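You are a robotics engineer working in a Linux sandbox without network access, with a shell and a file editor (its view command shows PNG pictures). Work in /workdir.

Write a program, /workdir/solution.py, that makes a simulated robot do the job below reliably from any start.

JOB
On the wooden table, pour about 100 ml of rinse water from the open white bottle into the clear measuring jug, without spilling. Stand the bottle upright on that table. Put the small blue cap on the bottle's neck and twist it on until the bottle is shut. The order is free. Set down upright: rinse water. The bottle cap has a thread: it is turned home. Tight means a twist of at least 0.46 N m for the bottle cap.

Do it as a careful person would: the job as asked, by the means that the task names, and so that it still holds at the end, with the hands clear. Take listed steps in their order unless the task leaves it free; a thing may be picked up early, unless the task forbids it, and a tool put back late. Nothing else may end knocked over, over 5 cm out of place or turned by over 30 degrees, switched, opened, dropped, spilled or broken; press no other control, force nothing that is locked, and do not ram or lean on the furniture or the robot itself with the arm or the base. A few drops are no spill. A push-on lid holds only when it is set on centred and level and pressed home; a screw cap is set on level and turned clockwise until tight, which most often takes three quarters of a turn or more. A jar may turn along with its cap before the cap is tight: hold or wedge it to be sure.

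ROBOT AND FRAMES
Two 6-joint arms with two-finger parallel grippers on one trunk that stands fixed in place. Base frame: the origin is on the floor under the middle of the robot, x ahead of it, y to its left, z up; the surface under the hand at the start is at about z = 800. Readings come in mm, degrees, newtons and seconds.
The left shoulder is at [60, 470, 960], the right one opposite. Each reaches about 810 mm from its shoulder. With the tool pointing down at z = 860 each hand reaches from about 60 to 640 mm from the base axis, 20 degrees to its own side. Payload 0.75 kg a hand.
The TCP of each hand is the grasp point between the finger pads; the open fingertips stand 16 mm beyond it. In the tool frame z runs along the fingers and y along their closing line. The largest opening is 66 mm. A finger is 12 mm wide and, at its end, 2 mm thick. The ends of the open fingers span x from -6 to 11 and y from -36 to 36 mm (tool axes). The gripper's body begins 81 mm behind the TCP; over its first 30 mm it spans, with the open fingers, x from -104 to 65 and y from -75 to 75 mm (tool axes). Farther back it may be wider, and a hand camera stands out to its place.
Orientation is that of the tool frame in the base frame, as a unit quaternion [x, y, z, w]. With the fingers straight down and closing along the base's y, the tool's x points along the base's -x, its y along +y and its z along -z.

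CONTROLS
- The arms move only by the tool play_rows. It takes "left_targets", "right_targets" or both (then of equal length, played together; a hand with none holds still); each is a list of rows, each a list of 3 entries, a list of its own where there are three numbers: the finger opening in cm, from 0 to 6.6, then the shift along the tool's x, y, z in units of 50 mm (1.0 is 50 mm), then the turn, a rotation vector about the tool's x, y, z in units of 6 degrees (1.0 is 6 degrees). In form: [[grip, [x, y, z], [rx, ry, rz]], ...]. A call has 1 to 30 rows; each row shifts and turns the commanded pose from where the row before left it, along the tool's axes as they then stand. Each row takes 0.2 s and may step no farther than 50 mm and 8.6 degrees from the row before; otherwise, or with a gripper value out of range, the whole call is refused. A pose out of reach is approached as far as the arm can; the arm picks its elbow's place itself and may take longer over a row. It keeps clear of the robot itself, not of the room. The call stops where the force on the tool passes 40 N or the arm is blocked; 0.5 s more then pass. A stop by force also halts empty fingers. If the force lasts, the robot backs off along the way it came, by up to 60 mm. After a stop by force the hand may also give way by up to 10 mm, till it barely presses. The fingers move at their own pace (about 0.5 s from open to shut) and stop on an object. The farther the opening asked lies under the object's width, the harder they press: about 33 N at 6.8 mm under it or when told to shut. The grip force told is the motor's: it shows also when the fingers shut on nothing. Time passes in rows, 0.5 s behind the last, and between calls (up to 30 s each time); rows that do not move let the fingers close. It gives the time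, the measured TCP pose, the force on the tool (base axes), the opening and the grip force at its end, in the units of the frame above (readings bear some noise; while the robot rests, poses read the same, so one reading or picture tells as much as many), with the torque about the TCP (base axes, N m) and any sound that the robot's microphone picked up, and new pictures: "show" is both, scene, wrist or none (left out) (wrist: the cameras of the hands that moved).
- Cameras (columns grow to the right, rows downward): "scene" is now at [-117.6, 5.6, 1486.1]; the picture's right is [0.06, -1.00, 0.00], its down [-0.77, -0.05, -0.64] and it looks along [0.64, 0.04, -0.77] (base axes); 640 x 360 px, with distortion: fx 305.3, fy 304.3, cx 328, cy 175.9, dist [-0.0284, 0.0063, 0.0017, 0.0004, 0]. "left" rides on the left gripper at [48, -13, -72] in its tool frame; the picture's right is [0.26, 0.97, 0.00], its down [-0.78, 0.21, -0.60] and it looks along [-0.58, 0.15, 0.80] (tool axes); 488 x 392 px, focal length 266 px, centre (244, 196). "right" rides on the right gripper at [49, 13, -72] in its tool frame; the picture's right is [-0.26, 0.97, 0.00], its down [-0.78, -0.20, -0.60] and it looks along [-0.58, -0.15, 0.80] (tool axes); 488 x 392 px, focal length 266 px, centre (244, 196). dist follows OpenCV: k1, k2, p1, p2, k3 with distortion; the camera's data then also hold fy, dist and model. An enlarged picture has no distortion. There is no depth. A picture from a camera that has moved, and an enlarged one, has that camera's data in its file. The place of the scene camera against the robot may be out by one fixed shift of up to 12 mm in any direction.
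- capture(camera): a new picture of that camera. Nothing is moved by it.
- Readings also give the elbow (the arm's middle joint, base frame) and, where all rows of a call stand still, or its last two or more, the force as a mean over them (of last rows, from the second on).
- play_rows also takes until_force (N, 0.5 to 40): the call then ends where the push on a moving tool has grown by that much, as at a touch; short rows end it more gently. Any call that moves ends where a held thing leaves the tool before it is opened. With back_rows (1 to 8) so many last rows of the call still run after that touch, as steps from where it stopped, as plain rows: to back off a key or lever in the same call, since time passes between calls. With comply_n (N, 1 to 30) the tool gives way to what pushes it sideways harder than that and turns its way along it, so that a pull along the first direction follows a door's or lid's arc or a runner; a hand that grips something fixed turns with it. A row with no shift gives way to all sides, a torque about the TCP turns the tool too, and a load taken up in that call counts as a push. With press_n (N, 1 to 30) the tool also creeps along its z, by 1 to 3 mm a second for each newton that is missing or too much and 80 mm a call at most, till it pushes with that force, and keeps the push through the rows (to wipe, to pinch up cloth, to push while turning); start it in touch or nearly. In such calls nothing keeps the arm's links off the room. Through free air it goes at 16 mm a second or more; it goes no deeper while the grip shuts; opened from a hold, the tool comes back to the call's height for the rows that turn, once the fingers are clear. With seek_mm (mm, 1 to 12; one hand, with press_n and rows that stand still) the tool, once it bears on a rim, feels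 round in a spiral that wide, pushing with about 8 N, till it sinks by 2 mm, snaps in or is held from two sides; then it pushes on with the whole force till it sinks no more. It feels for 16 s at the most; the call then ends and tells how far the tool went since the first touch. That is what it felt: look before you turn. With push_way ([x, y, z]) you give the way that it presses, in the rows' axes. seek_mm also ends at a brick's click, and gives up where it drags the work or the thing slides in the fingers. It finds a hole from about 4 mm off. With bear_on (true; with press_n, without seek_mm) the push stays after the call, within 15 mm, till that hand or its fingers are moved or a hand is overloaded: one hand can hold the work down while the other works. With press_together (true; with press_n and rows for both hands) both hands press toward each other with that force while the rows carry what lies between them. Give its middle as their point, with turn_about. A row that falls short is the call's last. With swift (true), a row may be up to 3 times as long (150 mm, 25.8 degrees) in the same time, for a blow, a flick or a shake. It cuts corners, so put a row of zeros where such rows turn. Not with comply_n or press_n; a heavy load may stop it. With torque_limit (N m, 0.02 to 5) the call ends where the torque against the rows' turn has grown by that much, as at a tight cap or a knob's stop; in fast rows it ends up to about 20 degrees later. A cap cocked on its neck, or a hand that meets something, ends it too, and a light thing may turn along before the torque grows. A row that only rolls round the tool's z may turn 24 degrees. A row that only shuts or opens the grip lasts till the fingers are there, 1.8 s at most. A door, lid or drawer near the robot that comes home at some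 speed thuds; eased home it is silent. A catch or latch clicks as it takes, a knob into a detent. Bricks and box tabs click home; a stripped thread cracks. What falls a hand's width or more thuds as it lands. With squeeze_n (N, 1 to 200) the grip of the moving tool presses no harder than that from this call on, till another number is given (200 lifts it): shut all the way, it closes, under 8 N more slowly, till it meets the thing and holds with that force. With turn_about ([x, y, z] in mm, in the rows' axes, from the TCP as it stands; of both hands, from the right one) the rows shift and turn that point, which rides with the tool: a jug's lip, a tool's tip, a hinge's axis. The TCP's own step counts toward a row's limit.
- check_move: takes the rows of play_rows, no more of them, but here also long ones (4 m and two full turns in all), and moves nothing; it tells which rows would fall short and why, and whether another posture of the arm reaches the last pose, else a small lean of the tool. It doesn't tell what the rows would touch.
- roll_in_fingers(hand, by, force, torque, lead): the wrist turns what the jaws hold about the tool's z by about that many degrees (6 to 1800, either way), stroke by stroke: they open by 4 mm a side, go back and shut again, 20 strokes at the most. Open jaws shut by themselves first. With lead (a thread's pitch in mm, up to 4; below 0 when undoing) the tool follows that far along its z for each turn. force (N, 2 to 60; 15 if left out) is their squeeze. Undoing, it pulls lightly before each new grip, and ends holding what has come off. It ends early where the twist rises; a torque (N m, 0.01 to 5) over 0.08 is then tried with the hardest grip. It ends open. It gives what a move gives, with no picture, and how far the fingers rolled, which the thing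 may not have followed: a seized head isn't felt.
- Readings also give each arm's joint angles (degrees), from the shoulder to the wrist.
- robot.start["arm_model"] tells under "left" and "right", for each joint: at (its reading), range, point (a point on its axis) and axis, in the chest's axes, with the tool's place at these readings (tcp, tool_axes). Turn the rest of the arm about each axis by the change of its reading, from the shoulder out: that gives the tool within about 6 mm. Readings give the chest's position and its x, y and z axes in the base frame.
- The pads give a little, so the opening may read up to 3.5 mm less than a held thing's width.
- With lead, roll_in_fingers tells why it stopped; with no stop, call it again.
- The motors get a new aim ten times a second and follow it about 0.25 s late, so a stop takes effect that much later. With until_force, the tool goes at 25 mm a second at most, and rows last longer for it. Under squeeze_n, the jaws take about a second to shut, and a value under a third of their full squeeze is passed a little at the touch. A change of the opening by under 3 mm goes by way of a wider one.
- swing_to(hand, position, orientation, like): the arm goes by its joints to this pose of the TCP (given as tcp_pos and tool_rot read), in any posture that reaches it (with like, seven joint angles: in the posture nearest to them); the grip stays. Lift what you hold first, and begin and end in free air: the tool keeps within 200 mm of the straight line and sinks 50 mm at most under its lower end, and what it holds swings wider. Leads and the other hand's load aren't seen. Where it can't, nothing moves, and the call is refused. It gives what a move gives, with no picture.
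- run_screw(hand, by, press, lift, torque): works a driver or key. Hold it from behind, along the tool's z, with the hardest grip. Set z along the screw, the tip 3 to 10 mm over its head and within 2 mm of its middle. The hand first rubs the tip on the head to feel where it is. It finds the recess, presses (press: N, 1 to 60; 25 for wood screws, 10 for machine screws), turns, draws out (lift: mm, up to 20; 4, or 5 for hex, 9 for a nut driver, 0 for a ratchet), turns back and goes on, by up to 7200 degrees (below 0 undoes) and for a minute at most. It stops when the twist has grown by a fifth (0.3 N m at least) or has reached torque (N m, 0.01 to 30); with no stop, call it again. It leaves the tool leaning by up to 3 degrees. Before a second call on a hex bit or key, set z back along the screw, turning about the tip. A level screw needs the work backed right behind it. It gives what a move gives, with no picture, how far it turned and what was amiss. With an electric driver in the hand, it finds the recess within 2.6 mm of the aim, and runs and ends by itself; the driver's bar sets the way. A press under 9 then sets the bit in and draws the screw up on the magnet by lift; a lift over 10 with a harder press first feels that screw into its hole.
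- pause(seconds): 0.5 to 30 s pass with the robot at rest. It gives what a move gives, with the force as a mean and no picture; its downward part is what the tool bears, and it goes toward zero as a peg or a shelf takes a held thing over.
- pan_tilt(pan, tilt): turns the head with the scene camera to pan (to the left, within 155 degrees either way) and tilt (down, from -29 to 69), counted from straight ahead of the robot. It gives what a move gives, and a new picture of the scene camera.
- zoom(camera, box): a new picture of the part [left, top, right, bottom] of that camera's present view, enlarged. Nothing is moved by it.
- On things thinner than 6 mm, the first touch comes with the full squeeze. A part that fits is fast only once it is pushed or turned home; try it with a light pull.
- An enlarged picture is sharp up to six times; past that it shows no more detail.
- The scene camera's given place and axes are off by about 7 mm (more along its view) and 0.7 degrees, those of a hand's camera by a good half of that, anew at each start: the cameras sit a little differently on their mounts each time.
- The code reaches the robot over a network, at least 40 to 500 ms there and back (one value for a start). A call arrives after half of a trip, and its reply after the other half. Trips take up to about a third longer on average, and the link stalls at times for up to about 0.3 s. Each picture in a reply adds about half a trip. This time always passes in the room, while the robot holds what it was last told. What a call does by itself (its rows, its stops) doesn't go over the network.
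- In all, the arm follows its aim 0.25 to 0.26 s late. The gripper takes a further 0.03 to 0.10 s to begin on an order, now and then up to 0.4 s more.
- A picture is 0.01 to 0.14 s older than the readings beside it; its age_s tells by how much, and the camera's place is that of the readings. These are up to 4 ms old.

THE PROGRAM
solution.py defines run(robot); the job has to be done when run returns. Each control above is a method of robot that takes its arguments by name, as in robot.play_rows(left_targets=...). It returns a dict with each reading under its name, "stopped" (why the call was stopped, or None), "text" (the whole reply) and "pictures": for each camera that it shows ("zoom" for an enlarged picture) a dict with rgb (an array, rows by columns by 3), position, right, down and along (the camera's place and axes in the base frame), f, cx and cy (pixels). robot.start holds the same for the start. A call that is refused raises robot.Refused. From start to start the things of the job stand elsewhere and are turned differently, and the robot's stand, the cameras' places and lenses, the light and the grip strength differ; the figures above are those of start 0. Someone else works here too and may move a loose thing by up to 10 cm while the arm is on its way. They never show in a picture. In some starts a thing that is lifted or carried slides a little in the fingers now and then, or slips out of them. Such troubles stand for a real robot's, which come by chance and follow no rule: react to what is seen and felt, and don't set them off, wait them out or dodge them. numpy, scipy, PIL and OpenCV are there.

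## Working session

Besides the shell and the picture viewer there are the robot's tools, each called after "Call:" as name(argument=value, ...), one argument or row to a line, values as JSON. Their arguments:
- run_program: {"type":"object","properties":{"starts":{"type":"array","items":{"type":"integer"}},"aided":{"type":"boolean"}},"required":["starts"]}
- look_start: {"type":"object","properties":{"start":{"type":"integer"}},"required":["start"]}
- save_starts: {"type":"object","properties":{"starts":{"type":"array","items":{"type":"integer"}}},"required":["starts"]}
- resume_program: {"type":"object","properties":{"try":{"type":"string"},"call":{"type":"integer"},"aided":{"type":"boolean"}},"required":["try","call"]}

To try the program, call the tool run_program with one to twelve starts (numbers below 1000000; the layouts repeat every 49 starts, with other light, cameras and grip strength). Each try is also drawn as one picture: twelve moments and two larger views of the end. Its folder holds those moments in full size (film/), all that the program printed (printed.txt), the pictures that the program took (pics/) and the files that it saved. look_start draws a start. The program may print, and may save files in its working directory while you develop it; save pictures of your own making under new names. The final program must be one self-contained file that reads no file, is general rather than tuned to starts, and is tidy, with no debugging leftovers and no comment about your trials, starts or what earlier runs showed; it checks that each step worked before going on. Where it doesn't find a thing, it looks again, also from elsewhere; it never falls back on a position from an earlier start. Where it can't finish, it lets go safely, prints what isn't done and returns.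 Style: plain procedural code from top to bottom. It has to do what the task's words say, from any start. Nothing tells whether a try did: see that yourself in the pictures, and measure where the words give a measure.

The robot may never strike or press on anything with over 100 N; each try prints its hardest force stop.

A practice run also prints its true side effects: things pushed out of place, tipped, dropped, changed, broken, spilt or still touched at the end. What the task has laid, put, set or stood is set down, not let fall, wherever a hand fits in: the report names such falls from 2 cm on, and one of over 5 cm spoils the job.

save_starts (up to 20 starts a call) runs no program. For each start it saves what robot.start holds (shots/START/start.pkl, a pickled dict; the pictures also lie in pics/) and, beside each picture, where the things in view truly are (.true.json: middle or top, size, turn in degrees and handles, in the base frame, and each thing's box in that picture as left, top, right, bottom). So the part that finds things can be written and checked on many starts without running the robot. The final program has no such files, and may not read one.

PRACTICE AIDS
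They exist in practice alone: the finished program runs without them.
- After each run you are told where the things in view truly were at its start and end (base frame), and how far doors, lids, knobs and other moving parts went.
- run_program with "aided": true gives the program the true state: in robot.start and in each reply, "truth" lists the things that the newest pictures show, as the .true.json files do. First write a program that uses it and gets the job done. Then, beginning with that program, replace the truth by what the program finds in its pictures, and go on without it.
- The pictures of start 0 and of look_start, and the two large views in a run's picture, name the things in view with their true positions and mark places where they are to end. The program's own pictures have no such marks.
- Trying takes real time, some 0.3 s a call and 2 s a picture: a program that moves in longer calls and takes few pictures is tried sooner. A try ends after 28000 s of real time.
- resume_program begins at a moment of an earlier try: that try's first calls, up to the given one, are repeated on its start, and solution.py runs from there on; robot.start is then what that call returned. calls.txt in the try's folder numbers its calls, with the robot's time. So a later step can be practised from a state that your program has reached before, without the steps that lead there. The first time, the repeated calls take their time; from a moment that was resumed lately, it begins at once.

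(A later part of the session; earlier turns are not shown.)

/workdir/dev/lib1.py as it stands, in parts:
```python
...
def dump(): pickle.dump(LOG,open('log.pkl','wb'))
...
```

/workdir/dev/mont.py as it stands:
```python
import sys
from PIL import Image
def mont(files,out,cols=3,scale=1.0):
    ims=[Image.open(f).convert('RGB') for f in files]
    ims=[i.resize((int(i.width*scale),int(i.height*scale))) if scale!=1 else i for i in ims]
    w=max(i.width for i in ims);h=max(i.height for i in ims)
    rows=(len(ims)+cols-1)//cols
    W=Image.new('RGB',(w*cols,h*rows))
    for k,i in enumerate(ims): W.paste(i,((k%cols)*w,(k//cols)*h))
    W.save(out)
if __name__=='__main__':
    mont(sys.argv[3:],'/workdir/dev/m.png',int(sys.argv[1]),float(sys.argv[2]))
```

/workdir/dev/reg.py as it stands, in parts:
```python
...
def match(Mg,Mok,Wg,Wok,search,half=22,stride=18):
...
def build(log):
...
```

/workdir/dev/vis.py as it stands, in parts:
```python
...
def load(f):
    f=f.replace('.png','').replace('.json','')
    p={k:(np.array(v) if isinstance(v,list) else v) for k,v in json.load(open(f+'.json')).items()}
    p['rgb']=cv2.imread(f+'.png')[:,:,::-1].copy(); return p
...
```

```bash
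cd /workdir
cat > dev/p1_core.py <<'E'
"""Pour about 100 ml from the bottle into the jug, stand the bottle up and screw its cap on.

Lengths are in mm and angles in degrees, in the robot's base frame unless said otherwise.
"""
from types import SimpleNamespace

import cv2
import numpy as np
from scipy.optimize import least_squares
from scipy.spatial import cKDTree
from scipy.spatial.transform import Rotation

X, Y, Z = np.eye(3)
HANDS = ("left", "right")
TABLE = 800.0


class GiveUp(Exception):
    """A step has failed for good."""


# ---------------------------------------------------------------- arm geometry

SIDE = {"left": -1.0, "right": 1.0}
SHOULDER = {"left": np.array([60.0, 470, 960]), "right": np.array([60.0, -470, 960])}
UPPER_ARM = np.array([60.0, 0, 300])
FOREARM, WRIST_TO_TCP = 300.0, 199.7
JOINT_RANGE = np.array([[-175, 175], [-104, 70], [2, 178], [-175, 175], [-105, 126], [-175, 175]])


def unit(v):
    return v / np.linalg.norm(v, axis=-1, keepdims=True)


def turn(vector):
    """Rotation matrix of a rotation vector."""
    return cv2.Rodrigues(np.radians(np.asarray(vector, float)))[0]


def turn_of(matrix):
    """Rotation vector of a rotation matrix."""
    return np.degrees(Rotation.from_matrix(matrix).as_rotvec())


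def heading(vector):
    return np.degrees(np.arctan2(vector[1], vector[0]))


def toward(yaw):
    return turn(Z * yaw)[:, 0]


def from_side(yaw, pitch=0.0, roll=0.0):
    """Tool pointing along a heading, its camera on top, then pitched down and rolled."""
    return turn(Z * yaw) @ turn(Y * (90 + pitch)) @ turn(Z * (180 + roll))


def from_above(yaw):
    return turn(Z * yaw) @ turn(Y * 180)


def chain(hand, q):
    """TCP, tool axes, elbow and wrist at the six joint angles q."""
    side = SIDE[hand]
    axes = turn(Z * side * q[0]) @ turn(Y * q[1])
    elbow = SHOULDER[hand] + axes @ UPPER_ARM
    axes = axes @ turn(Y * q[2])
    wrist = elbow + axes[:, 2] * FOREARM
    axes = axes @ turn(Z * side * q[3]) @ turn(Y * q[4]) @ turn(Z * side * q[5])
    return wrist + axes[:, 2] * WRIST_TO_TCP, axes, elbow, wrist


def forward(hand, q):
    return chain(hand, q)[:2]


def postures(hand, tcp, axes):
    """The elbow-up joint angles that give a tool pose: none, one or two (wrist flipped)."""
    side, upper = SIDE[hand], np.linalg.norm(UPPER_ARM)
    wrist = tcp - axes[:, 2] * WRIST_TO_TCP - SHOULDER[hand]
    reach = np.linalg.norm(wrist)
    if not 50 < reach < upper + FOREARM - 1:
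        return []
    rise = np.arcsin(wrist[2] / reach)
    upper_rise = rise + np.arccos((upper ** 2 + reach ** 2 - FOREARM ** 2) / (2 * upper * reach))
    fore_rise = rise - np.arccos((FOREARM ** 2 + reach ** 2 - upper ** 2) / (2 * FOREARM * reach))
    lift = 90 - np.degrees(upper_rise + np.arctan2(UPPER_ARM[0], UPPER_ARM[2]))
    bend = 90 - np.degrees(fore_rise) - lift
    rest = (turn(Z * heading(wrist)) @ turn(Y * (lift + bend))).T @ axes
    found = []
    for flip in (1, -1):
        q = np.array([side * heading(wrist), lift, bend,
                      side * heading(flip * rest[:, 2]),
                      flip * np.degrees(np.arccos(np.clip(rest[2, 2], -1, 1))),
                      side * heading(flip * rest[2] * [-1, 1, 1])])
        found.append(q)
    return found


def range_left(job, hand, q):
    """Degrees from true joint angles (or a list of them) to the nearest joint limit."""
    read = np.asarray(q) - job.arms[hand].offsets
    return min((read - JOINT_RANGE[:, 0]).min(), (JOINT_RANGE[:, 1] - read).min())


def posture_near(hand, tcp, axes, like):
    """The joint angles for a tool pose that follow on from `like`, or None."""
    found = [like + (q - like + 180) % 360 - 180 for q in postures(hand, tcp, axes)]
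    return min(found, key=lambda q: np.abs(q - like).sum(), default=None)


def jacobian(hand, q, point):
    """Shift (mm) and turn (degrees) of a point of the tool per degree of each joint."""
    tcp, axes = forward(hand, q)
    columns = []
    for step in np.eye(6) * 0.01:
        tcp1, axes1 = forward(hand, q + step)
        columns.append(np.r_[tcp1 - tcp + (axes1 - axes) @ point, turn_of(axes1 @ axes.T)] / 0.01)
    return np.array(columns).T


def eased(steps):
    """Fractions from 0 to 1 that start and end softly, none of them over 1 / steps apart."""
    count = int(np.ceil(steps)) + (2 if steps > 2 else 0)
    speed = np.minimum(1.0, 0.5 * np.minimum(np.arange(count) + 1, count - np.arange(count)))
    return np.cumsum(speed) / speed.sum()


def line_path(hand, q, tcp, axes, mm=25.0, degrees=6.0):
    """Joint angles along a straight move from q to a tool pose, or None if out of reach."""
    tcp0, axes0 = forward(hand, q)
    spin = turn_of(axes0.T @ axes)
    path = [q]
    for t in eased(max(np.linalg.norm(tcp - tcp0) / mm, np.linalg.norm(spin) / degrees, 1)):
        q = posture_near(hand, tcp0 + (tcp - tcp0) * t, axes0 @ turn(spin * t), q)
        if q is None or np.abs(q - path[-1]).max() > 20 + degrees:
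            return None
        path.append(q)
    return path


def joint_path(hand, q0, q1, mm=35.0, degrees=7.0):
    """Joint angles along a move that is straight in joint space."""
    poses = [forward(hand, q0 + (q1 - q0) * t) for t in np.linspace(0, 1, 13)]
    steps = max(max(np.linalg.norm(b[0] - a[0]) / mm, np.linalg.norm(turn_of(a[1].T @ b[1])) / degrees)
                for a, b in zip(poses, poses[1:])) * 12
    return [q0] + [q0 + (q1 - q0) * t for t in eased(max(steps, np.abs(q1 - q0).max() / 10, 1))]


# ---------------------------------------------------------------- moving the arms

# A joint stays put while its aim lies within this many degrees of the point of balance.
STICKING = np.array([0.10, 1.0, 0.28, 0.12, 0.2, 0.2])
MOST_SAG = np.array([1.0, 3.5, 2.0, 1.5, 2.0, 1.5])


def read_joints(reply, hand):
    return np.delete(np.array(reply[hand + "_joint angles"], float), 2)


def read_pose(reply, hand):
    return np.array(reply[hand + "_tcp_pos"], float), Rotation.from_quat(reply[hand + "_tool_rot"]).as_matrix()


def new_arm(reply, hand):
    """What is kept of an arm: its calibration, its aim and where its joints sit in their friction."""
    tcp, axes = read_pose(reply, hand)
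    camera = reply["pictures"][hand]
    eye_axes = np.array([camera["right"], camera["down"], camera["along"]]).T
    return SimpleNamespace(offsets=np.zeros(6), eye=axes.T @ (camera["position"] - tcp),
                           eye_axes=turn(turn_of(axes.T @ eye_axes)), aim=(tcp, axes),
                           sag=np.zeros(6), slack=np.zeros(6), grip=6.6, load=None)


def joints(job, hand):
    """True joint angles."""
    return read_joints(job.now, hand) + job.arms[hand].offsets


def true_pose(hand, read_q, read_tcp, offsets):
    """True tool pose; the TCP's reading is finer than those of the joints."""
    tcp, axes = forward(hand, read_q + offsets)
    return tcp + read_tcp - forward(hand, read_q)[0], axes


def tool_pose(job, hand):
    return true_pose(hand, read_joints(job.now, hand), read_pose(job.now, hand)[0], job.arms[hand].offsets)


def opening(job, hand):
    return job.now[hand + "_opening"]


def play(job, hand, aims, rest=1, **options):
    """Lead the arm's aim through joint angles. Returns why the robot stopped early, or None."""
    arm = job.arms[hand]
    rows = []
    for q in aims:
        tcp, axes = forward(hand, q)
        spin = turn_of(arm.aim[1].T @ axes)
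        shift = tcp - arm.aim[0]
        parts = int(max(np.linalg.norm(shift) / 48, np.linalg.norm(spin) / 8.4)) + 1
        for part in range(parts):
            step = (arm.aim[1] @ turn(spin * part / parts)).T @ shift / parts
            rows.append([arm.grip, (step / 50).tolist(), (spin / parts / 6).tolist()])
        arm.aim = (tcp, axes)
    rows += [[arm.grip, [0, 0, 0], [0, 0, 0]]] * rest
    for first in range(0, len(rows), 30):
        job.now = job.robot.play_rows(**{hand + "_targets": rows[first:first + 30]}, **options)
        if job.now["stopped"]:
            arm.aim, arm.slack = read_pose(job.now, hand), np.zeros(6)
            return job.now["stopped"]
    return None


def follow(job, hand, path, slack=None, free=True, **options):
    """Move along true joint angles, leading each joint by its sag and friction.

    `slack` sets the friction lead outright; a move that is not `free` may end in contact.
    """
    arm = job.arms[hand]
    aims = []
    for before, q in zip(path, path[1:]):
        arm.slack = np.clip(arm.slack + 8 * (q - before) / STICKING, -1, 1) if slack is None else slack
        aims.append(q - arm.offsets + arm.sag + arm.slack * STICKING)
    stopped = play(job, hand, aims, **options)
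    if free and not stopped:
        lag = aims[-1] - read_joints(job.now, hand) - arm.slack * STICKING
        arm.sag = np.clip(lag, -MOST_SAG, MOST_SAG)
    return stopped


def pose_error(job, hand, goal, axes, point):
    tcp, now_axes = tool_pose(job, hand)
    return np.r_[goal - tcp - now_axes @ point, turn_of(axes @ now_axes.T)]


def nudge(job, hand, error, point, fine=False, **options):
    """One small move against a pose error. A fine one leaves the elbow, which is erratic, at rest."""
    q = joints(job, hand)
    weights = np.array([1, 1, 1] + [0.7 if fine else 3.0] * 3)
    matrix = jacobian(hand, q, point) * weights[:, None]
    damping = np.diag([0.3, 0.3, 100.0 if fine else 0.5, 0.3, 0.3, 0.3])
    step = np.linalg.lstsq(np.vstack([matrix, damping]), np.r_[error * weights, np.zeros(6)], rcond=None)[0]
    step[np.linalg.norm(matrix, axis=0) * np.abs(step) < 0.2] = 0
    return follow(job, hand, [q, q + step], slack=np.sign(step), **options)


def settle(job, hand, goal, axes, within=1.5, point=np.zeros(3), tries=8):
    """Creep until a point of the tool is at the goal. Returns the distance that is left."""
    for _ in range(tries):
        error = pose_error(job, hand, goal, axes, point)
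        distance, angle = np.linalg.norm(error[:3]), np.linalg.norm(error[3:])
        log('  settle', hand, error.round(1), job.arms[hand].sag.round(2))
        if distance < within and angle < 1.2:
            break
        nudge(job, hand, error, point, fine=distance < 3 and angle < 1.0 and axes[2, 2] < -0.9)
    return np.linalg.norm(pose_error(job, hand, goal, axes, point)[:3])


def set_grip(job, hand, width):
    job.arms[hand].grip = width / 10
    play(job, hand, [], rest=4)
E
cat > dev/x_common.py <<'E'

import pickle, time
np.set_printoptions(suppress=True, linewidth=200)
def log(*a): print(*a)
def start0_job(robot, grips):
    r=robot.start
    DQ={'left':np.array([-0.44,0.36,-0.67,0.24,1.35,-1.22+.2]),'right':np.array([2.74,0.53,-0.43,-7.09,-1.82,1.45+2.72])}
    MT={'left':[0.29,-0.06,0.01,-8.67,1.82,2.75],'right':[0.25,0.02,0,-5.99,0.05,-0.92]}
    CT={'left':(np.array([49.209,-13.362,-72.587]),np.array([[0.25706771,-0.77602632,-0.57591037],[0.96642222,0.20522438,0.15482362],[-0.00206353,-0.59645211,0.80269804]])),
        'right':(np.array([48.657,13.711,-73.025]),np.array([[-.255267,-.777055,-.575336],[.966824,-.205599,-.1513],[-.00077,-.594817,.803853]]))}
    arms={}
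    for h,z in (('left',.2),('right',2.72)):
        m=np.array(MT[h])
        arms[h]=SimpleNamespace(offsets=DQ[h],eye=turn(-Z*z*SIDE[h])@(CT[h][0]+m[3:]),eye_axes=turn(m[:3])@CT[h][1],aim=read_pose(r,h),sag=np.zeros(6),slack=np.zeros(6),grip=grips[h],load=None)
    return SimpleNamespace(robot=robot,now=r,arms=arms)
def xproj(p,P):
    d=np.array(P,float)-p['position']; return np.array([p['f']*(d@p['right'])/(d@p['along'])+p['cx'],p['f']*(d@p['down'])/(d@p['along'])+p['cy']])
def xcam(job,h):
    if h=='scene': return job.scene
    p,R=tool_pose(job,h); a=job.arms[h]; M=R@a.eye_axes
    return dict(position=p+R@a.eye,right=M[:,0],down=M[:,1],along=M[:,2],f=265.8,cx=244.,cy=196.)
XLOG=[]
def xzoom(job,h,P,half,tag=''):
    c=xcam(job,h); u=xproj(c,P); w=c['f']*half/np.linalg.norm(np.array(P)-c['position']); W,H=(640,360) if h=='scene' else (488,392)
    r=job.robot.zoom(camera=h,box=[int(x) for x in (max(0,u[0]-w*W/H),max(0,u[1]-w),min(W,u[0]+w*W/H),min(H,u[1]+w))])
    p=dict(r['pictures']['zoom']); p.update({k:c[k] for k in ('position','right','down','along')})
    XLOG.append((tag,h,p,{g:tool_pose(job,g) for g in HANDS},r.get('truth'))); return r
def xdump(): pickle.dump(XLOG,open('log.pkl','wb'))
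def xshow(job,tag=''):
    r=job.now
    for h in HANDS:
        p,R=tool_pose(job,h); print(tag,h,'t',r['clock'],'p',p.round(1),'z',R[:,2].round(3),'q',joints(job,h).round(1),'F',r[h+'_contact_force'],'T',r[h+'_ft_torque'],'op',r[h+'_opening'],r[h+'_grasp_force'],r['stopped'],r.get('sound',''))
    print('    ',[(t['name'][-6:],t['centre'],t['yaw'],t['tilt']) for t in r.get('truth',[]) if 'bottle' in t['name']])
def xline(job,h,p,R=None,**k):
    path=line_path(h,joints(job,h),np.array(p,float),tool_pose(job,h)[1] if R is None else R,k.pop('mm',25),k.pop('degrees',6)); assert path
    return follow(job,h,path,**k)
E
cat > dev/e11.py <<'E'
def run(robot):
    job=start0_job(robot,{'left':0,'right':0}); h='left'
    job.scene=robot.capture(camera='scene')['pictures']['scene']
    B=np.array([368.,90,990]); p,R=tool_pose(job,h)
    # put the last joint near its end so that a long stroke is left
    xline(job,h,p+[0,0,25],mm=8); q=joints(job,h); q1=q.copy(); q1[5]=150; follow(job,h,joint_path(h,q,q1)); R=tool_pose(job,h)[1]; R=from_above(heading(-R[:,0]))
    xline(job,h,[368,90,1020],R,mm=5); xshow(job,'hover')
    settle(job,h,np.array([368,90,1014.]),R,.6); xshow(job,'low')
    xzoom(job,'left',B,45,'low'); xzoom(job,'right',B,40,'low'); xzoom(job,'scene',B,45,'low')
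    xdump()
E
cat dev/p1_core.py dev/x_common.py dev/e11.py > solution.py
```

```text
(no output)
```

Call:
resume_program(
  try="runs/014_start0",
  call=68,
  aided=true,
)

```text
start 0: the program ran to its end; ended at 136 s after 15 calls; force stops 0; side effects: water bottle is still touched; water bottle/cap is still touched; picture: runs/020_start0/film.png
truly, at the start (base frame, mm): rinse water bottle middle [464.0, 37.0, 894.0], turned -25.0 degrees; measuring jug middle [719.0, -169.0, 872.0], turned -81.0 degrees; ring stand top [850.0, 50.0, 800.0], turned -90.0 degrees; bottle cap middle [420.0, 180.0, 808.0], turned -90.0 degrees
truly, at the end (base frame, mm): rinse water bottle middle [368.0, 90.0, 894.0], turned -18.0 degrees; measuring jug middle [719.0, -169.0, 872.0], turned -81.0 degrees; ring stand top [850.0, 50.0, 800.0], turned -90.0 degrees; bottle cap middle [368.0, 91.0, 1002.0], turned -11.0 degrees
hover left t 127.0 p [ 369.    90.  1021.9] z [-0.001 -0.005 -1.   ] q [ 50.8  27.3  58.4   0.2  94.1 149.7] F [15.2, -19.2, 7.0] T [0.22, 0.28, -0.01] op 36.2 33.2 None 
hover right t 127.0 p [368.5  89.2 952.8] z [0.307 0.952 0.006] q [  56.2   37.5   96.9  -22.   -46.9 -164.8] F [0.2, 0.7, 0.0] T [0.13, -0.05, -0.03] op 48.1 30.3 None 
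     [('bottle', [368.0, 90.0, 894.0], -18.0, 0), ('le cap', [369.0, 91.0, 1010.0], -11.0, 0)]
  settle left [-1.   0.  -7.9  0.3 -0.1 -0.1] [ 0.07  0.24  0.75 -0.64 -0.03  0.13]
  settle left [-0.3 -1.6  0.6  0.   0.2  0. ] [ 0.06  0.8  -0.29 -0.48  0.7   0.13]
  settle left [ 0.3 -0.1 -2.8  0.3  0.4  0.1] [ 0.05  0.73  0.31 -0.33  0.1   0.13]
  settle left [-0.2  0.8 -1.4  0.5  0.3  0.1] [-0.02  0.95  0.21 -0.4   0.4   0.13]
  settle left [ 1.2 -0.8  3.7 -0.6 -0.6  0. ] [ 0.08  0.51  0.21 -0.4  -0.14  0.13]
  settle left [-1.1  1.8  0.4  0.2  0.1  0.1] [-0.05  0.17  0.67 -0.4   0.01  0.13]
  settle left [ 1.  -0.6 -3.3 -0.  -0.1  0.1] [-0.05  0.62  0.57 -0.4  -0.11  0.13]
  settle left [-0.2 -0.4  0.7  0.1  0.1 -0.1] [ 0.02  0.84  0.13 -0.4   0.28  0.14]
low left t 135.8 p [ 368.    90.3 1013.5] z [ 0.001 -0.003 -1.   ] q [ 51.   26.9  60.7   0.   92.2 149.8] F [3.0, -2.8, -4.0] T [0.12, -0.01, -0.01] op 36.2 32.8 None 
low right t 135.8 p [368.5  89.1 952.9] z [0.308 0.952 0.004] q [  56.2   37.5   96.9  -22.   -46.8 -164.7] F [0.3, 0.6, 0.2] T [0.09, -0.02, 0.02] op 48.3 30.2 None 
     [('bottle', [368.0, 90.0, 894.0], -18.0, 0), ('le cap', [368.0, 91.0, 1002.0], -11.0, 0)]
```

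```bash
cd /workdir && ls runs/020_start0/pics | tail -8; python3 dev/mont.py 3 1.3 $(ls runs/020_start0/pics/*_zoom.png | tail -3)
```

```text
091_scene.json
091_scene.png
105_zoom.json
105_zoom.png
106_zoom.json
106_zoom.png
107_zoom.json
107_zoom.png
```

View /workdir/dev/m.png

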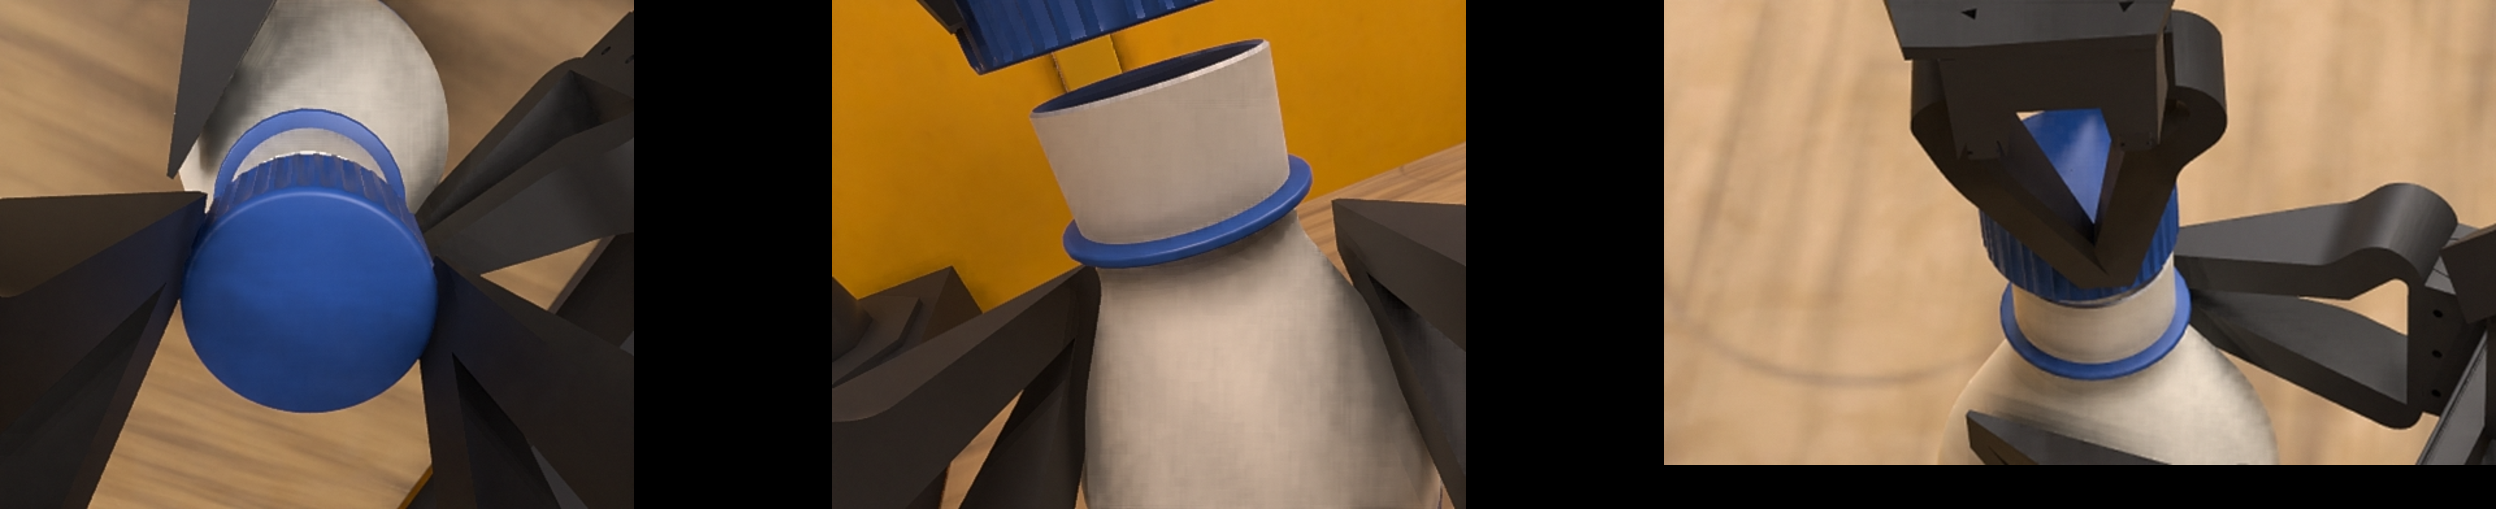

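```bash
cd /workdir && cat > dev/p2_view.py <<'E'


# ---------------------------------------------------------------- cameras and outlines

def picture_axes(picture):
    return turn(turn_of(np.array([picture["right"], picture["down"], picture["along"]]).T))


def make_view(picture, position, axes):
    """A picture together with its camera's true place and axes."""
    rgb = np.ascontiguousarray(picture["rgb"][:, :, :3])
    soft = cv2.GaussianBlur(rgb.astype(np.float32), (0, 0), 0.8)
    return SimpleNamespace(rgb=rgb, position=position, axes=axes, size=np.array(rgb.shape[1::-1]),
                           focal=np.array([picture["f"], picture.get("fy", picture["f"])], float),
                           centre=np.array([picture["cx"], picture["cy"]], float),
                           dist=picture.get("dist"), soft=soft,
                           blue=(soft[..., 2] - soft[..., 0]) / (soft[..., 2] + soft[..., 0] + 20))


def project(view, points):
    """Pixel places of points; those behind the camera land far outside the picture."""
    local = (np.asarray(points, float) - view.position) @ view.axes
    xy = np.where(local[..., 2:] > 1, local[..., :2] / np.maximum(local[..., 2:], 1), 9.0)
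    if view.dist is not None:
        k1, k2, p1, p2, _ = view.dist
        x, y = xy[..., 0], xy[..., 1]
        r2 = np.minimum(x * x + y * y, 3.0)
        xy = xy * (1 + k1 * r2 + k2 * r2 * r2)[..., None] + np.stack(
            [2 * p1 * x * y + p2 * (r2 + 2 * x * x), p1 * (r2 + 2 * y * y) + 2 * p2 * x * y], -1)
    return xy * view.focal + view.centre


def on_plane(view, pixels, height):
    """Where the rays through pixels of an undistorted view meet a level plane."""
    xy = (np.asarray(pixels, float) - view.centre) / view.focal
    rays = np.concatenate([xy, np.ones_like(xy[..., :1])], -1) @ view.axes.T
    return view.position + rays * (height - view.position[2]) / rays[..., 2:]


def in_picture(view, pixels, border=1.0):
    return np.all((pixels > border) & (pixels < view.size - border), -1)


def sample(image, pixels):
    """Interpolated image values at a table of pixel places."""
    return cv2.remap(image, (pixels - 0.5).astype(np.float32), None, cv2.INTER_LINEAR,
                     borderMode=cv2.BORDER_REPLICATE)


def camera_pose(job, name):
    if name == "scene":
        position, axes = job.scene_pose
        return position + job.scene_error[3:], axes @ turn(job.scene_error[:3])
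    tcp, axes = tool_pose(job, name)
    return tcp + axes @ job.arms[name].eye, axes @ job.arms[name].eye_axes


def look(job, name):
    """A whole picture of a camera."""
    return make_view(job.robot.capture(camera=name)["pictures"][name], *camera_pose(job, name))


def look_box(job, name, box):
    """An enlarged picture of a box of pixels."""
    reply = job.robot.zoom(camera=name, box=[int(round(edge)) for edge in box])
    return make_view(reply["pictures"]["zoom"], *camera_pose(job, name))


def look_at(job, name, point, radius):
    """An enlarged picture of a ball round a point, or of as much of it as the camera has in view."""
    lens = SimpleNamespace(**vars(job.lenses[name]))
    lens.position, lens.axes = camera_pose(job, name)
    pixels = project(lens, point + radius * np.vstack([np.eye(3), -np.eye(3)]) @ lens.axes.T)
    share = np.clip((np.ptp(pixels, axis=0) / lens.size).max(), 1 / 6, 0.95)
    corner = np.clip(pixels.mean(0) - share * lens.size / 2, 0, (1 - share) * lens.size)
    return look_box(job, name, np.r_[corner, corner + share * lens.size])


def circles(profile, count=48):
    """Points of a round body, given as (radius, height) pairs, in its own frame."""
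    angles = np.linspace(0, 2 * np.pi, count, endpoint=False)
    return np.vstack([np.c_[r * np.cos(angles), r * np.sin(angles), np.full(count, z)] for r, z in profile])


def leaning(lean):
    """Axes of a body that leans by a rotation vector about x and y."""
    return turn([lean[0], lean[1], 0])


def silhouette(view, points):
    """Indices of the points that make up the outline of a convex body."""
    return cv2.convexHull(project(view, points).astype(np.float32), returnPoints=False)[:, 0]


def outline(view, shape, origin, axes, count=90):
    """Evenly spread points on the outline of a convex shape, and their outward normals in the picture."""
    corners = shape[silhouette(view, origin + shape @ axes.T)]
    corners = np.vstack([corners, corners[:1]])
    pixels = project(view, origin + corners @ axes.T)
    steps = np.diff(pixels, axis=0)
    run = np.r_[0, np.cumsum(np.linalg.norm(steps, axis=1) + 1e-6)]
    places = (np.arange(count) + 0.5) / count * run[-1]
    points = np.stack([np.interp(places, run, corners[:, k]) for k in range(3)], 1)
    normals = unit(steps[np.searchsorted(run, places) - 1][:, ::-1] * [1, -1] + 1e-9)
    outward = np.sum(normals * (project(view, origin + points @ axes.T) - pixels.mean(0)), 1)
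    return points, normals * np.sign(outward)[:, None]


def covered(view, pixels, points, margin=2.0):
    """Which pixels lie within the outline of a convex body."""
    hull = cv2.convexHull(project(view, points).astype(np.float32))
    return np.array([cv2.pointPolygonTest(hull, (float(u), float(v)), True) > -margin for u, v in pixels], bool)


def find_edges(view, image, pixels, normals, reach, contrast):
    """Along each normal, the offset at which the image falls most steeply, and whether it does so clearly."""
    offsets = np.arange(-np.ceil(reach) - 3, np.ceil(reach) + 4)
    places = pixels[:, None] + normals[:, None] * offsets[None, :, None]
    values = sample(image, places)
    fall = values[:, :-2] - values[:, 2:]
    best = 2 + np.argmax(fall[:, 2:-2] * (1 - 0.3 * (offsets[3:-3] / (reach + 1)) ** 2), 1)
    rows = np.arange(len(pixels))
    before, peak, after = (fall[rows, best + k] for k in (-1, 0, 1))
    shift = np.clip((after - before) / (2 * np.maximum(2 * peak - before - after, 1e-6)), -1, 1)
    clear = (values[rows, best - 1] - values[rows, best + 3] > contrast) & (peak >= np.maximum(before, after))
    return offsets[best + 1] + shift, clear & in_picture(view, places[rows, best + 1], 3)


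def fit_outline(views, edges_of, start, spread, reaches):
    """Fit a pose (x, y, z and a lean about x and y) to edges in pictures.

    edges_of(view, origin, axes) lists (points, normals, image, contrast); `spread` tells how far each
    number may be from `start`; the search narrows through `reaches`, in mm.
    Returns the pose, and the share of the edge points in view that agree with it.
    """
    start, spread = np.array(start, float), np.array(spread, float)
    pose = start.copy()
    for reach in reaches:
        origin, axes = pose[:3], leaning(pose[3:])
        matches, sought = [], 0
        for view in views:
            scale = view.focal[0] / max((origin - view.position) @ view.axes[:, 2], 30.0)
            for points, normals, image, contrast in edges_of(view, origin, axes):
                if len(points):
                    pixels = project(view, origin + points @ axes.T)
                    offsets, clear = find_edges(view, image, pixels, normals, max(reach * scale, 2), contrast)
                    found = pixels + normals * offsets[:, None]
                    matches.append((view, points[clear], normals[clear], found[clear], max(0.15 * reach * scale, 0.6)))
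                    sought += in_picture(view, pixels, 3).sum()
        if sum(len(match[1]) for match in matches) < 12:
            return pose, 0.0

        def misses(x):
            return np.concatenate([np.sum((project(view, x[:3] + points @ leaning(x[3:]).T) - found) * normals, 1) / noise
                                   for view, points, normals, found, noise in matches])

        def residuals(x):
            miss = misses(x)
            return np.r_[np.sign(miss) * np.sqrt(np.log1p(miss ** 2)), (x - start) / spread]

        pose = least_squares(residuals, pose, x_scale=np.minimum(spread, 1), max_nfev=25).x
    return pose, np.sum(np.abs(misses(pose)) < 2.0) / max(sought, 30)
E
cat > dev/v.py <<'E'
import pickle,json,sys,time,glob,os
import numpy as np
np.set_printoptions(suppress=True, linewidth=200)
def log(*a): print(*a)
for _f in sorted(glob.glob('/workdir/dev/p[0-9]_*.py')): exec(compile(open(_f).read(),_f,'exec'))
def V(p): return make_view(p,np.array(p['position']),picture_axes(p))
def dots(im,view,P,col=(0,255,0),s=1,rad=1):
    for u in project(view,P).reshape(-1,2):
        if np.abs(u).max()<5000: cv2.circle(im,(int((u[0]*s-.5)*16),int((u[1]*s-.5)*16)),int(rad*16),col,-1,cv2.LINE_AA,4)
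def big(view,s=2): return cv2.resize(view.rgb,None,fx=s,fy=s,interpolation=cv2.INTER_CUBIC)
def save(ims,name='/workdir/dev/m.png',cols=3):
    w=max(i.shape[1] for i in ims);h=max(i.shape[0] for i in ims);rows=(len(ims)+cols-1)//cols
    W=np.zeros((h*rows,w*min(cols,len(ims)),3),np.uint8)
    for k,i in enumerate(ims): W[k//cols*h:k//cols*h+i.shape[0],k%cols*w:k%cols*w+i.shape[1]]=i if i.ndim==3 else i[...,None]
    cv2.imwrite(name,W[:,:,::-1])
E
cat > dev/t6.py <<'E'
from v import *
L=pickle.load(open('/workdir/runs/020_start0/log.pkl','rb'))
vs={h:V(p) for t,h,p,_,_ in L}
def torus(R,r,z,e=1): return circles([(R+r*np.cos(a),z+e*r*np.sin(a)) for a in np.radians(np.arange(-90,91,22.5))])
ims=[]
v=vs['right']; O=np.array([368.,90,988])
def parts(x):
    return torus(x[0],x[1],x[2],x[3]), circles([(16,0),(16,-15)])
# shape fit in the holder's picture: neck (r16) gives the pose, then the ring
def neck_edges(view,o,a):
    p,n=outline(view,circles([(16,0),(16,-40)]),o,a,160); k=p[:,2]>-11
    return [(p[k],n[k],view.blue,.1)]
pose,sh=fit_outline([v],neck_edges,np.r_[O,0,0],[5,5,5,3,3],[4,2,1,.5]); print('neck',pose.round(2),sh)
x=np.array([17.5,1.5,-17,1])
for reach in (12,5,3,3):
    S=torus(*x); o,a=pose[:3],leaning(pose[3:])
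    idx=silhouette(v,o+S@a.T); px=project(v,o+S[idx]@a.T); t=np.roll(px,-1,0)-np.roll(px,1,0); n=unit(t[:,::-1]*[1,-1]); n*=np.sign(np.sum(n*(px-px.mean(0)),1))[:,None]
    far=(S[idx]@a.T)@(v.position-o)*1.0
    off,ok=find_edges(v,v.blue,px,n,reach,.2); ok&=~(covered(v,px,o+circles([(16,0),(16,-17)])@a.T))
    f=px+n*off[:,None]
    s=least_squares(lambda y:np.r_[np.sum((project(v,o+torus(*y)[idx]@a.T)-f)*n,1)[ok],(y[3]-1)*100,(y[1]-1.5)*1],x,loss='soft_l1'); x=s.x; print(x.round(2),ok.sum(),np.std(s.fun).round(2))
im=big(v); dots(im,v,o+outline(v,torus(*x),o,a)[0]@a.T,s=2); dots(im,v,o+circles([(16,0),(16,-15.5),(15,0)])@a.T,(255,0,0),2); ims.append(im)
v=vs['left']; 
CAP=circles([(19,0),(19,15),(18,16)])
def cap_edges(view,o,a):
    p,n=outline(view,CAP,o,a); return [(p,n,view.blue,.15)]
cp,sh=fit_outline([v],cap_edges,[368,91,994,0,0],[5,5,5,10,10],[4,2,1,.5]); print('cap L',cp.round(2),sh)
RING=torus(*x)
def ring_edges(view,o,a):
    p,n=outline(view,RING,o,a); k=~covered(view,project(view,o+p@a.T),cp[:3]+CAP@leaning(cp[3:]).T,4); return [(p[k],n[k],view.blue,.15)]
rp,sh=fit_outline([v],ring_edges,np.r_[O,0,0],[5,5,5,.5,.5],[4,2,1,.5]); print('ring L',rp.round(2),sh)
im=big(v); dots(im,v,cp[:3]+CAP@leaning(cp[3:]).T,s=2); dots(im,v,rp[:3]+outline(v,RING,rp[:3],leaning(rp[3:]))[0]@leaning(rp[3:]).T,(255,0,0),2); ims.append(im)
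v=vs['right']; c2,sh=fit_outline([v],cap_edges,cp,[5,5,5,.5,.5],[4,2,1,.5]); print('cap R',c2.round(2),sh); dots(ims[0],v,c2[:3]+CAP@leaning(c2[3:]).T,s=2)
print('offset L',(cp-rp).round(2),'R',(c2-pose).round(2), L[0][3]['left'][0])
save(ims)
E
cd dev && python3 t6.py
```

```text
neck [367.52  86.83 991.     0.49   0.36] 0.984375
[ 17.83   1.03 -16.71   1.  ] 39 0.28
[ 17.88   1.   -16.72   1.  ] 39 0.27
[ 17.87   1.01 -16.71   1.  ] 38 0.26
[ 17.86   1.01 -16.71   1.  ] 39 0.26
cap L [368.67  92.26 992.59   5.56   1.02] 0.8
ring L [369.75  89.93 987.72  -0.07   0.06] 1.0
cap R [366.    96.84 992.49   5.26   0.53] 0.4523809523809524
offset L [-1.07  2.34  4.87  5.62  0.96] R [-1.52 10.    1.49  4.77  0.16] [ 368.01910858   90.33176212 1013.49450258]
```

View /workdir/dev/m.png

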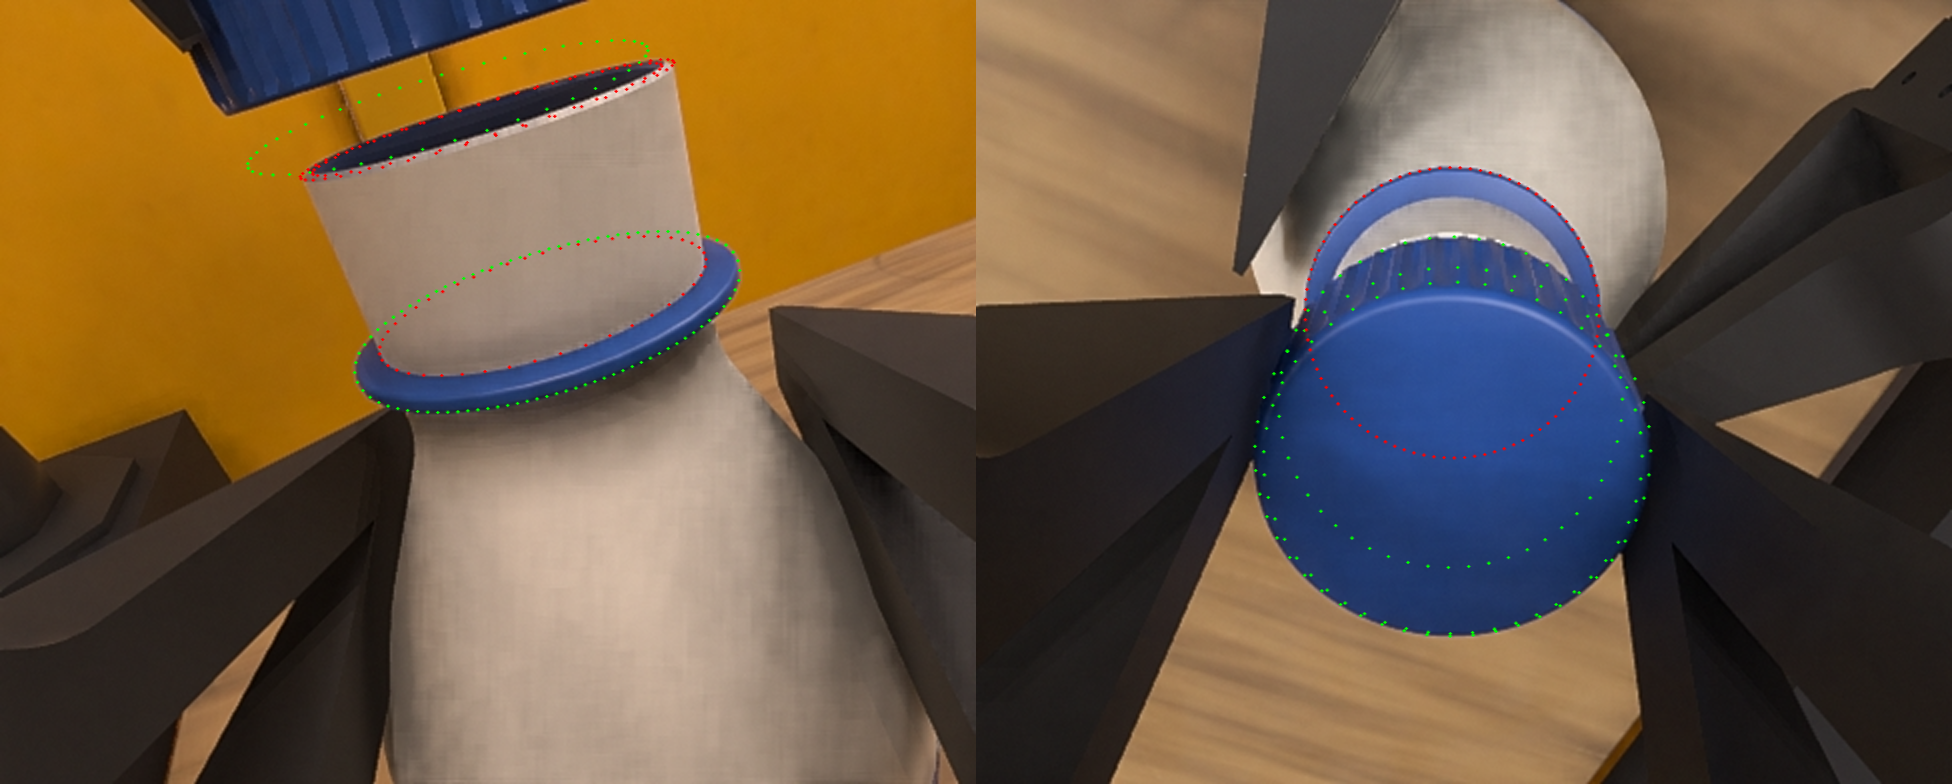

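```bash
cd /workdir && cat > dev/e12.py <<'E'
def run(robot):
    job=start0_job(robot,{'left':0,'right':0}); h='left'
    job.scene=robot.capture(camera='scene')['pictures']['scene']
    set_grip(job,'right',66); p,R=tool_pose(job,'right')
    xline(job,'right',p-R[:,2]*45+[0,0,8],mm=8)
    p,R=tool_pose(job,h); xline(job,h,p+[0,0,45],mm=8); q=joints(job,h); q1=q.copy(); q1[5]=70; follow(job,h,joint_path(h,q,q1))
    C=tool_pose(job,h)[0]-[0,0,12]; p=tool_pose(job,'right')[0]; print(C)
    xzoom(job,'left',C,32,'own')
    for z,pitch,back in ((955,-35,0),(990,-35,-15),(1040,-35,-15),(1040,0,-15)):
        g=p+toward(72)*-back; g[2]=z
        xline(job,'right',g,from_side(72,pitch),mm=10,rest=3); xshow(job,'v'); xzoom(job,'right',C,27,'cap')
        if z==955: xzoom(job,'right',[368,90,972],30,'neck')
    xdump()
E
cat dev/p1_core.py dev/x_common.py dev/e12.py > solution.py
```

```text
(no output)
```

Call:
resume_program(
  try="runs/020_start0",
  call=83,
  aided=true,
)

```text
start 0: the program ran to its end; ended at 159 s after 15 calls; force stops 0; side effects: water bottle/cap is still touched; picture: runs/021_start0/film.png
truly, at the start (base frame, mm): rinse water bottle middle [464.0, 37.0, 894.0], turned -25.0 degrees; measuring jug middle [719.0, -169.0, 872.0], turned -81.0 degrees; ring stand top [850.0, 50.0, 800.0], turned -90.0 degrees; bottle cap middle [420.0, 180.0, 808.0], turned -90.0 degrees
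truly, at the end (base frame, mm): rinse water bottle middle [367.0, 90.0, 894.0], turned -18.0 degrees; measuring jug middle [719.0, -169.0, 872.0], turned -81.0 degrees; ring stand top [850.0, 50.0, 800.0], turned -90.0 degrees; bottle cap middle [367.0, 88.0, 1054.0], turned -91.0 degrees
[ 365.84223601   89.68034899 1053.58087179]
v left t 149.6 p [ 365.9   89.3 1065.8] z [ 0.011 -0.015 -1.   ] q [ 51.3  27.8  49.1   0.  102.   70.2] F [-4.8, 6.2, -2.9] T [0.16, 0.16, 0.02] op 36.2 32.6 None 
v right t 149.6 p [357.   47.9 961.7] z [0.25  0.775 0.58 ] q [  55.7   52.3   94.3  -13.3  -93.1 -171. ] F [-6.4, -11.9, 10.9] T [-0.67, 0.32, 0.14] op 65.8 0.1 None 
     [('bottle', [367.0, 90.0, 894.0], -18.0, 0), ('le cap', [367.0, 89.0, 1054.0], -91.0, 1)]
v left t 152.5 p [ 365.9   88.9 1065.8] z [ 0.011 -0.015 -1.   ] q [ 51.3  27.8  49.1   0.  102.   70.2] F [-4.3, 5.2, -1.9] T [0.12, 0.14, 0.05] op 36.2 33.1 None 
v right t 152.5 p [357.5  60.4 981. ] z [0.26  0.784 0.563] q [  56.7   49.6   93.5  -12.3  -88.3 -171.1] F [-1.2, -2.0, -8.9] T [0.2, -0.21, 0.07] op 65.8 0.0 None 
     [('bottle', [367.0, 90.0, 894.0], -18.0, 0), ('le cap', [367.0, 89.0, 1054.0], -91.0, 1)]
v left t 155.6 p [ 366.    88.7 1065.8] z [ 0.011 -0.015 -1.   ] q [ 51.3  27.9  49.    0.  102.   70.2] F [-3.4, 4.0, -1.8] T [0.12, 0.15, 0.03] op 36.2 33.7 None 
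v right t 155.6 p [ 358.1   59.7 1040.2] z [0.25  0.778 0.577] q [  56.4   41.7   95.2  -12.9  -83.3 -169.2] F [7.4, 10.8, -11.0] T [0.27, -0.17, 0.0] op 65.8 0.0 None 
     [('bottle', [367.0, 90.0, 894.0], -18.0, 0), ('le cap', [367.0, 89.0, 1054.0], -91.0, 1)]
v left t 158.7 p [ 366.1   88.6 1065.8] z [ 0.012 -0.016 -1.   ] q [ 51.3  27.9  49.    0.  101.9  70.2] F [-3.0, 3.7, 0.1] T [0.07, 0.1, 0.01] op 36.2 32.9 None 
v right t 158.7 p [ 359.4   57.7 1041.4] z [0.317 0.948 0.001] q [  55.    22.2  103.4  -26.9  -38.8 -158.5] F [0.0, -0.3, -9.3] T [0.37, -0.11, 0.03] op 65.8 0.0 None 
     [('bottle', [367.0, 90.0, 894.0], -18.0, 0), ('le cap', [367.0, 88.0, 1054.0], -91.0, 2)]
```

```bash
cd /workdir && python3 dev/mont.py 3 1.3 $(ls runs/021_start0/pics/*_zoom.png | tail -6)
```

```text
(no output)
```

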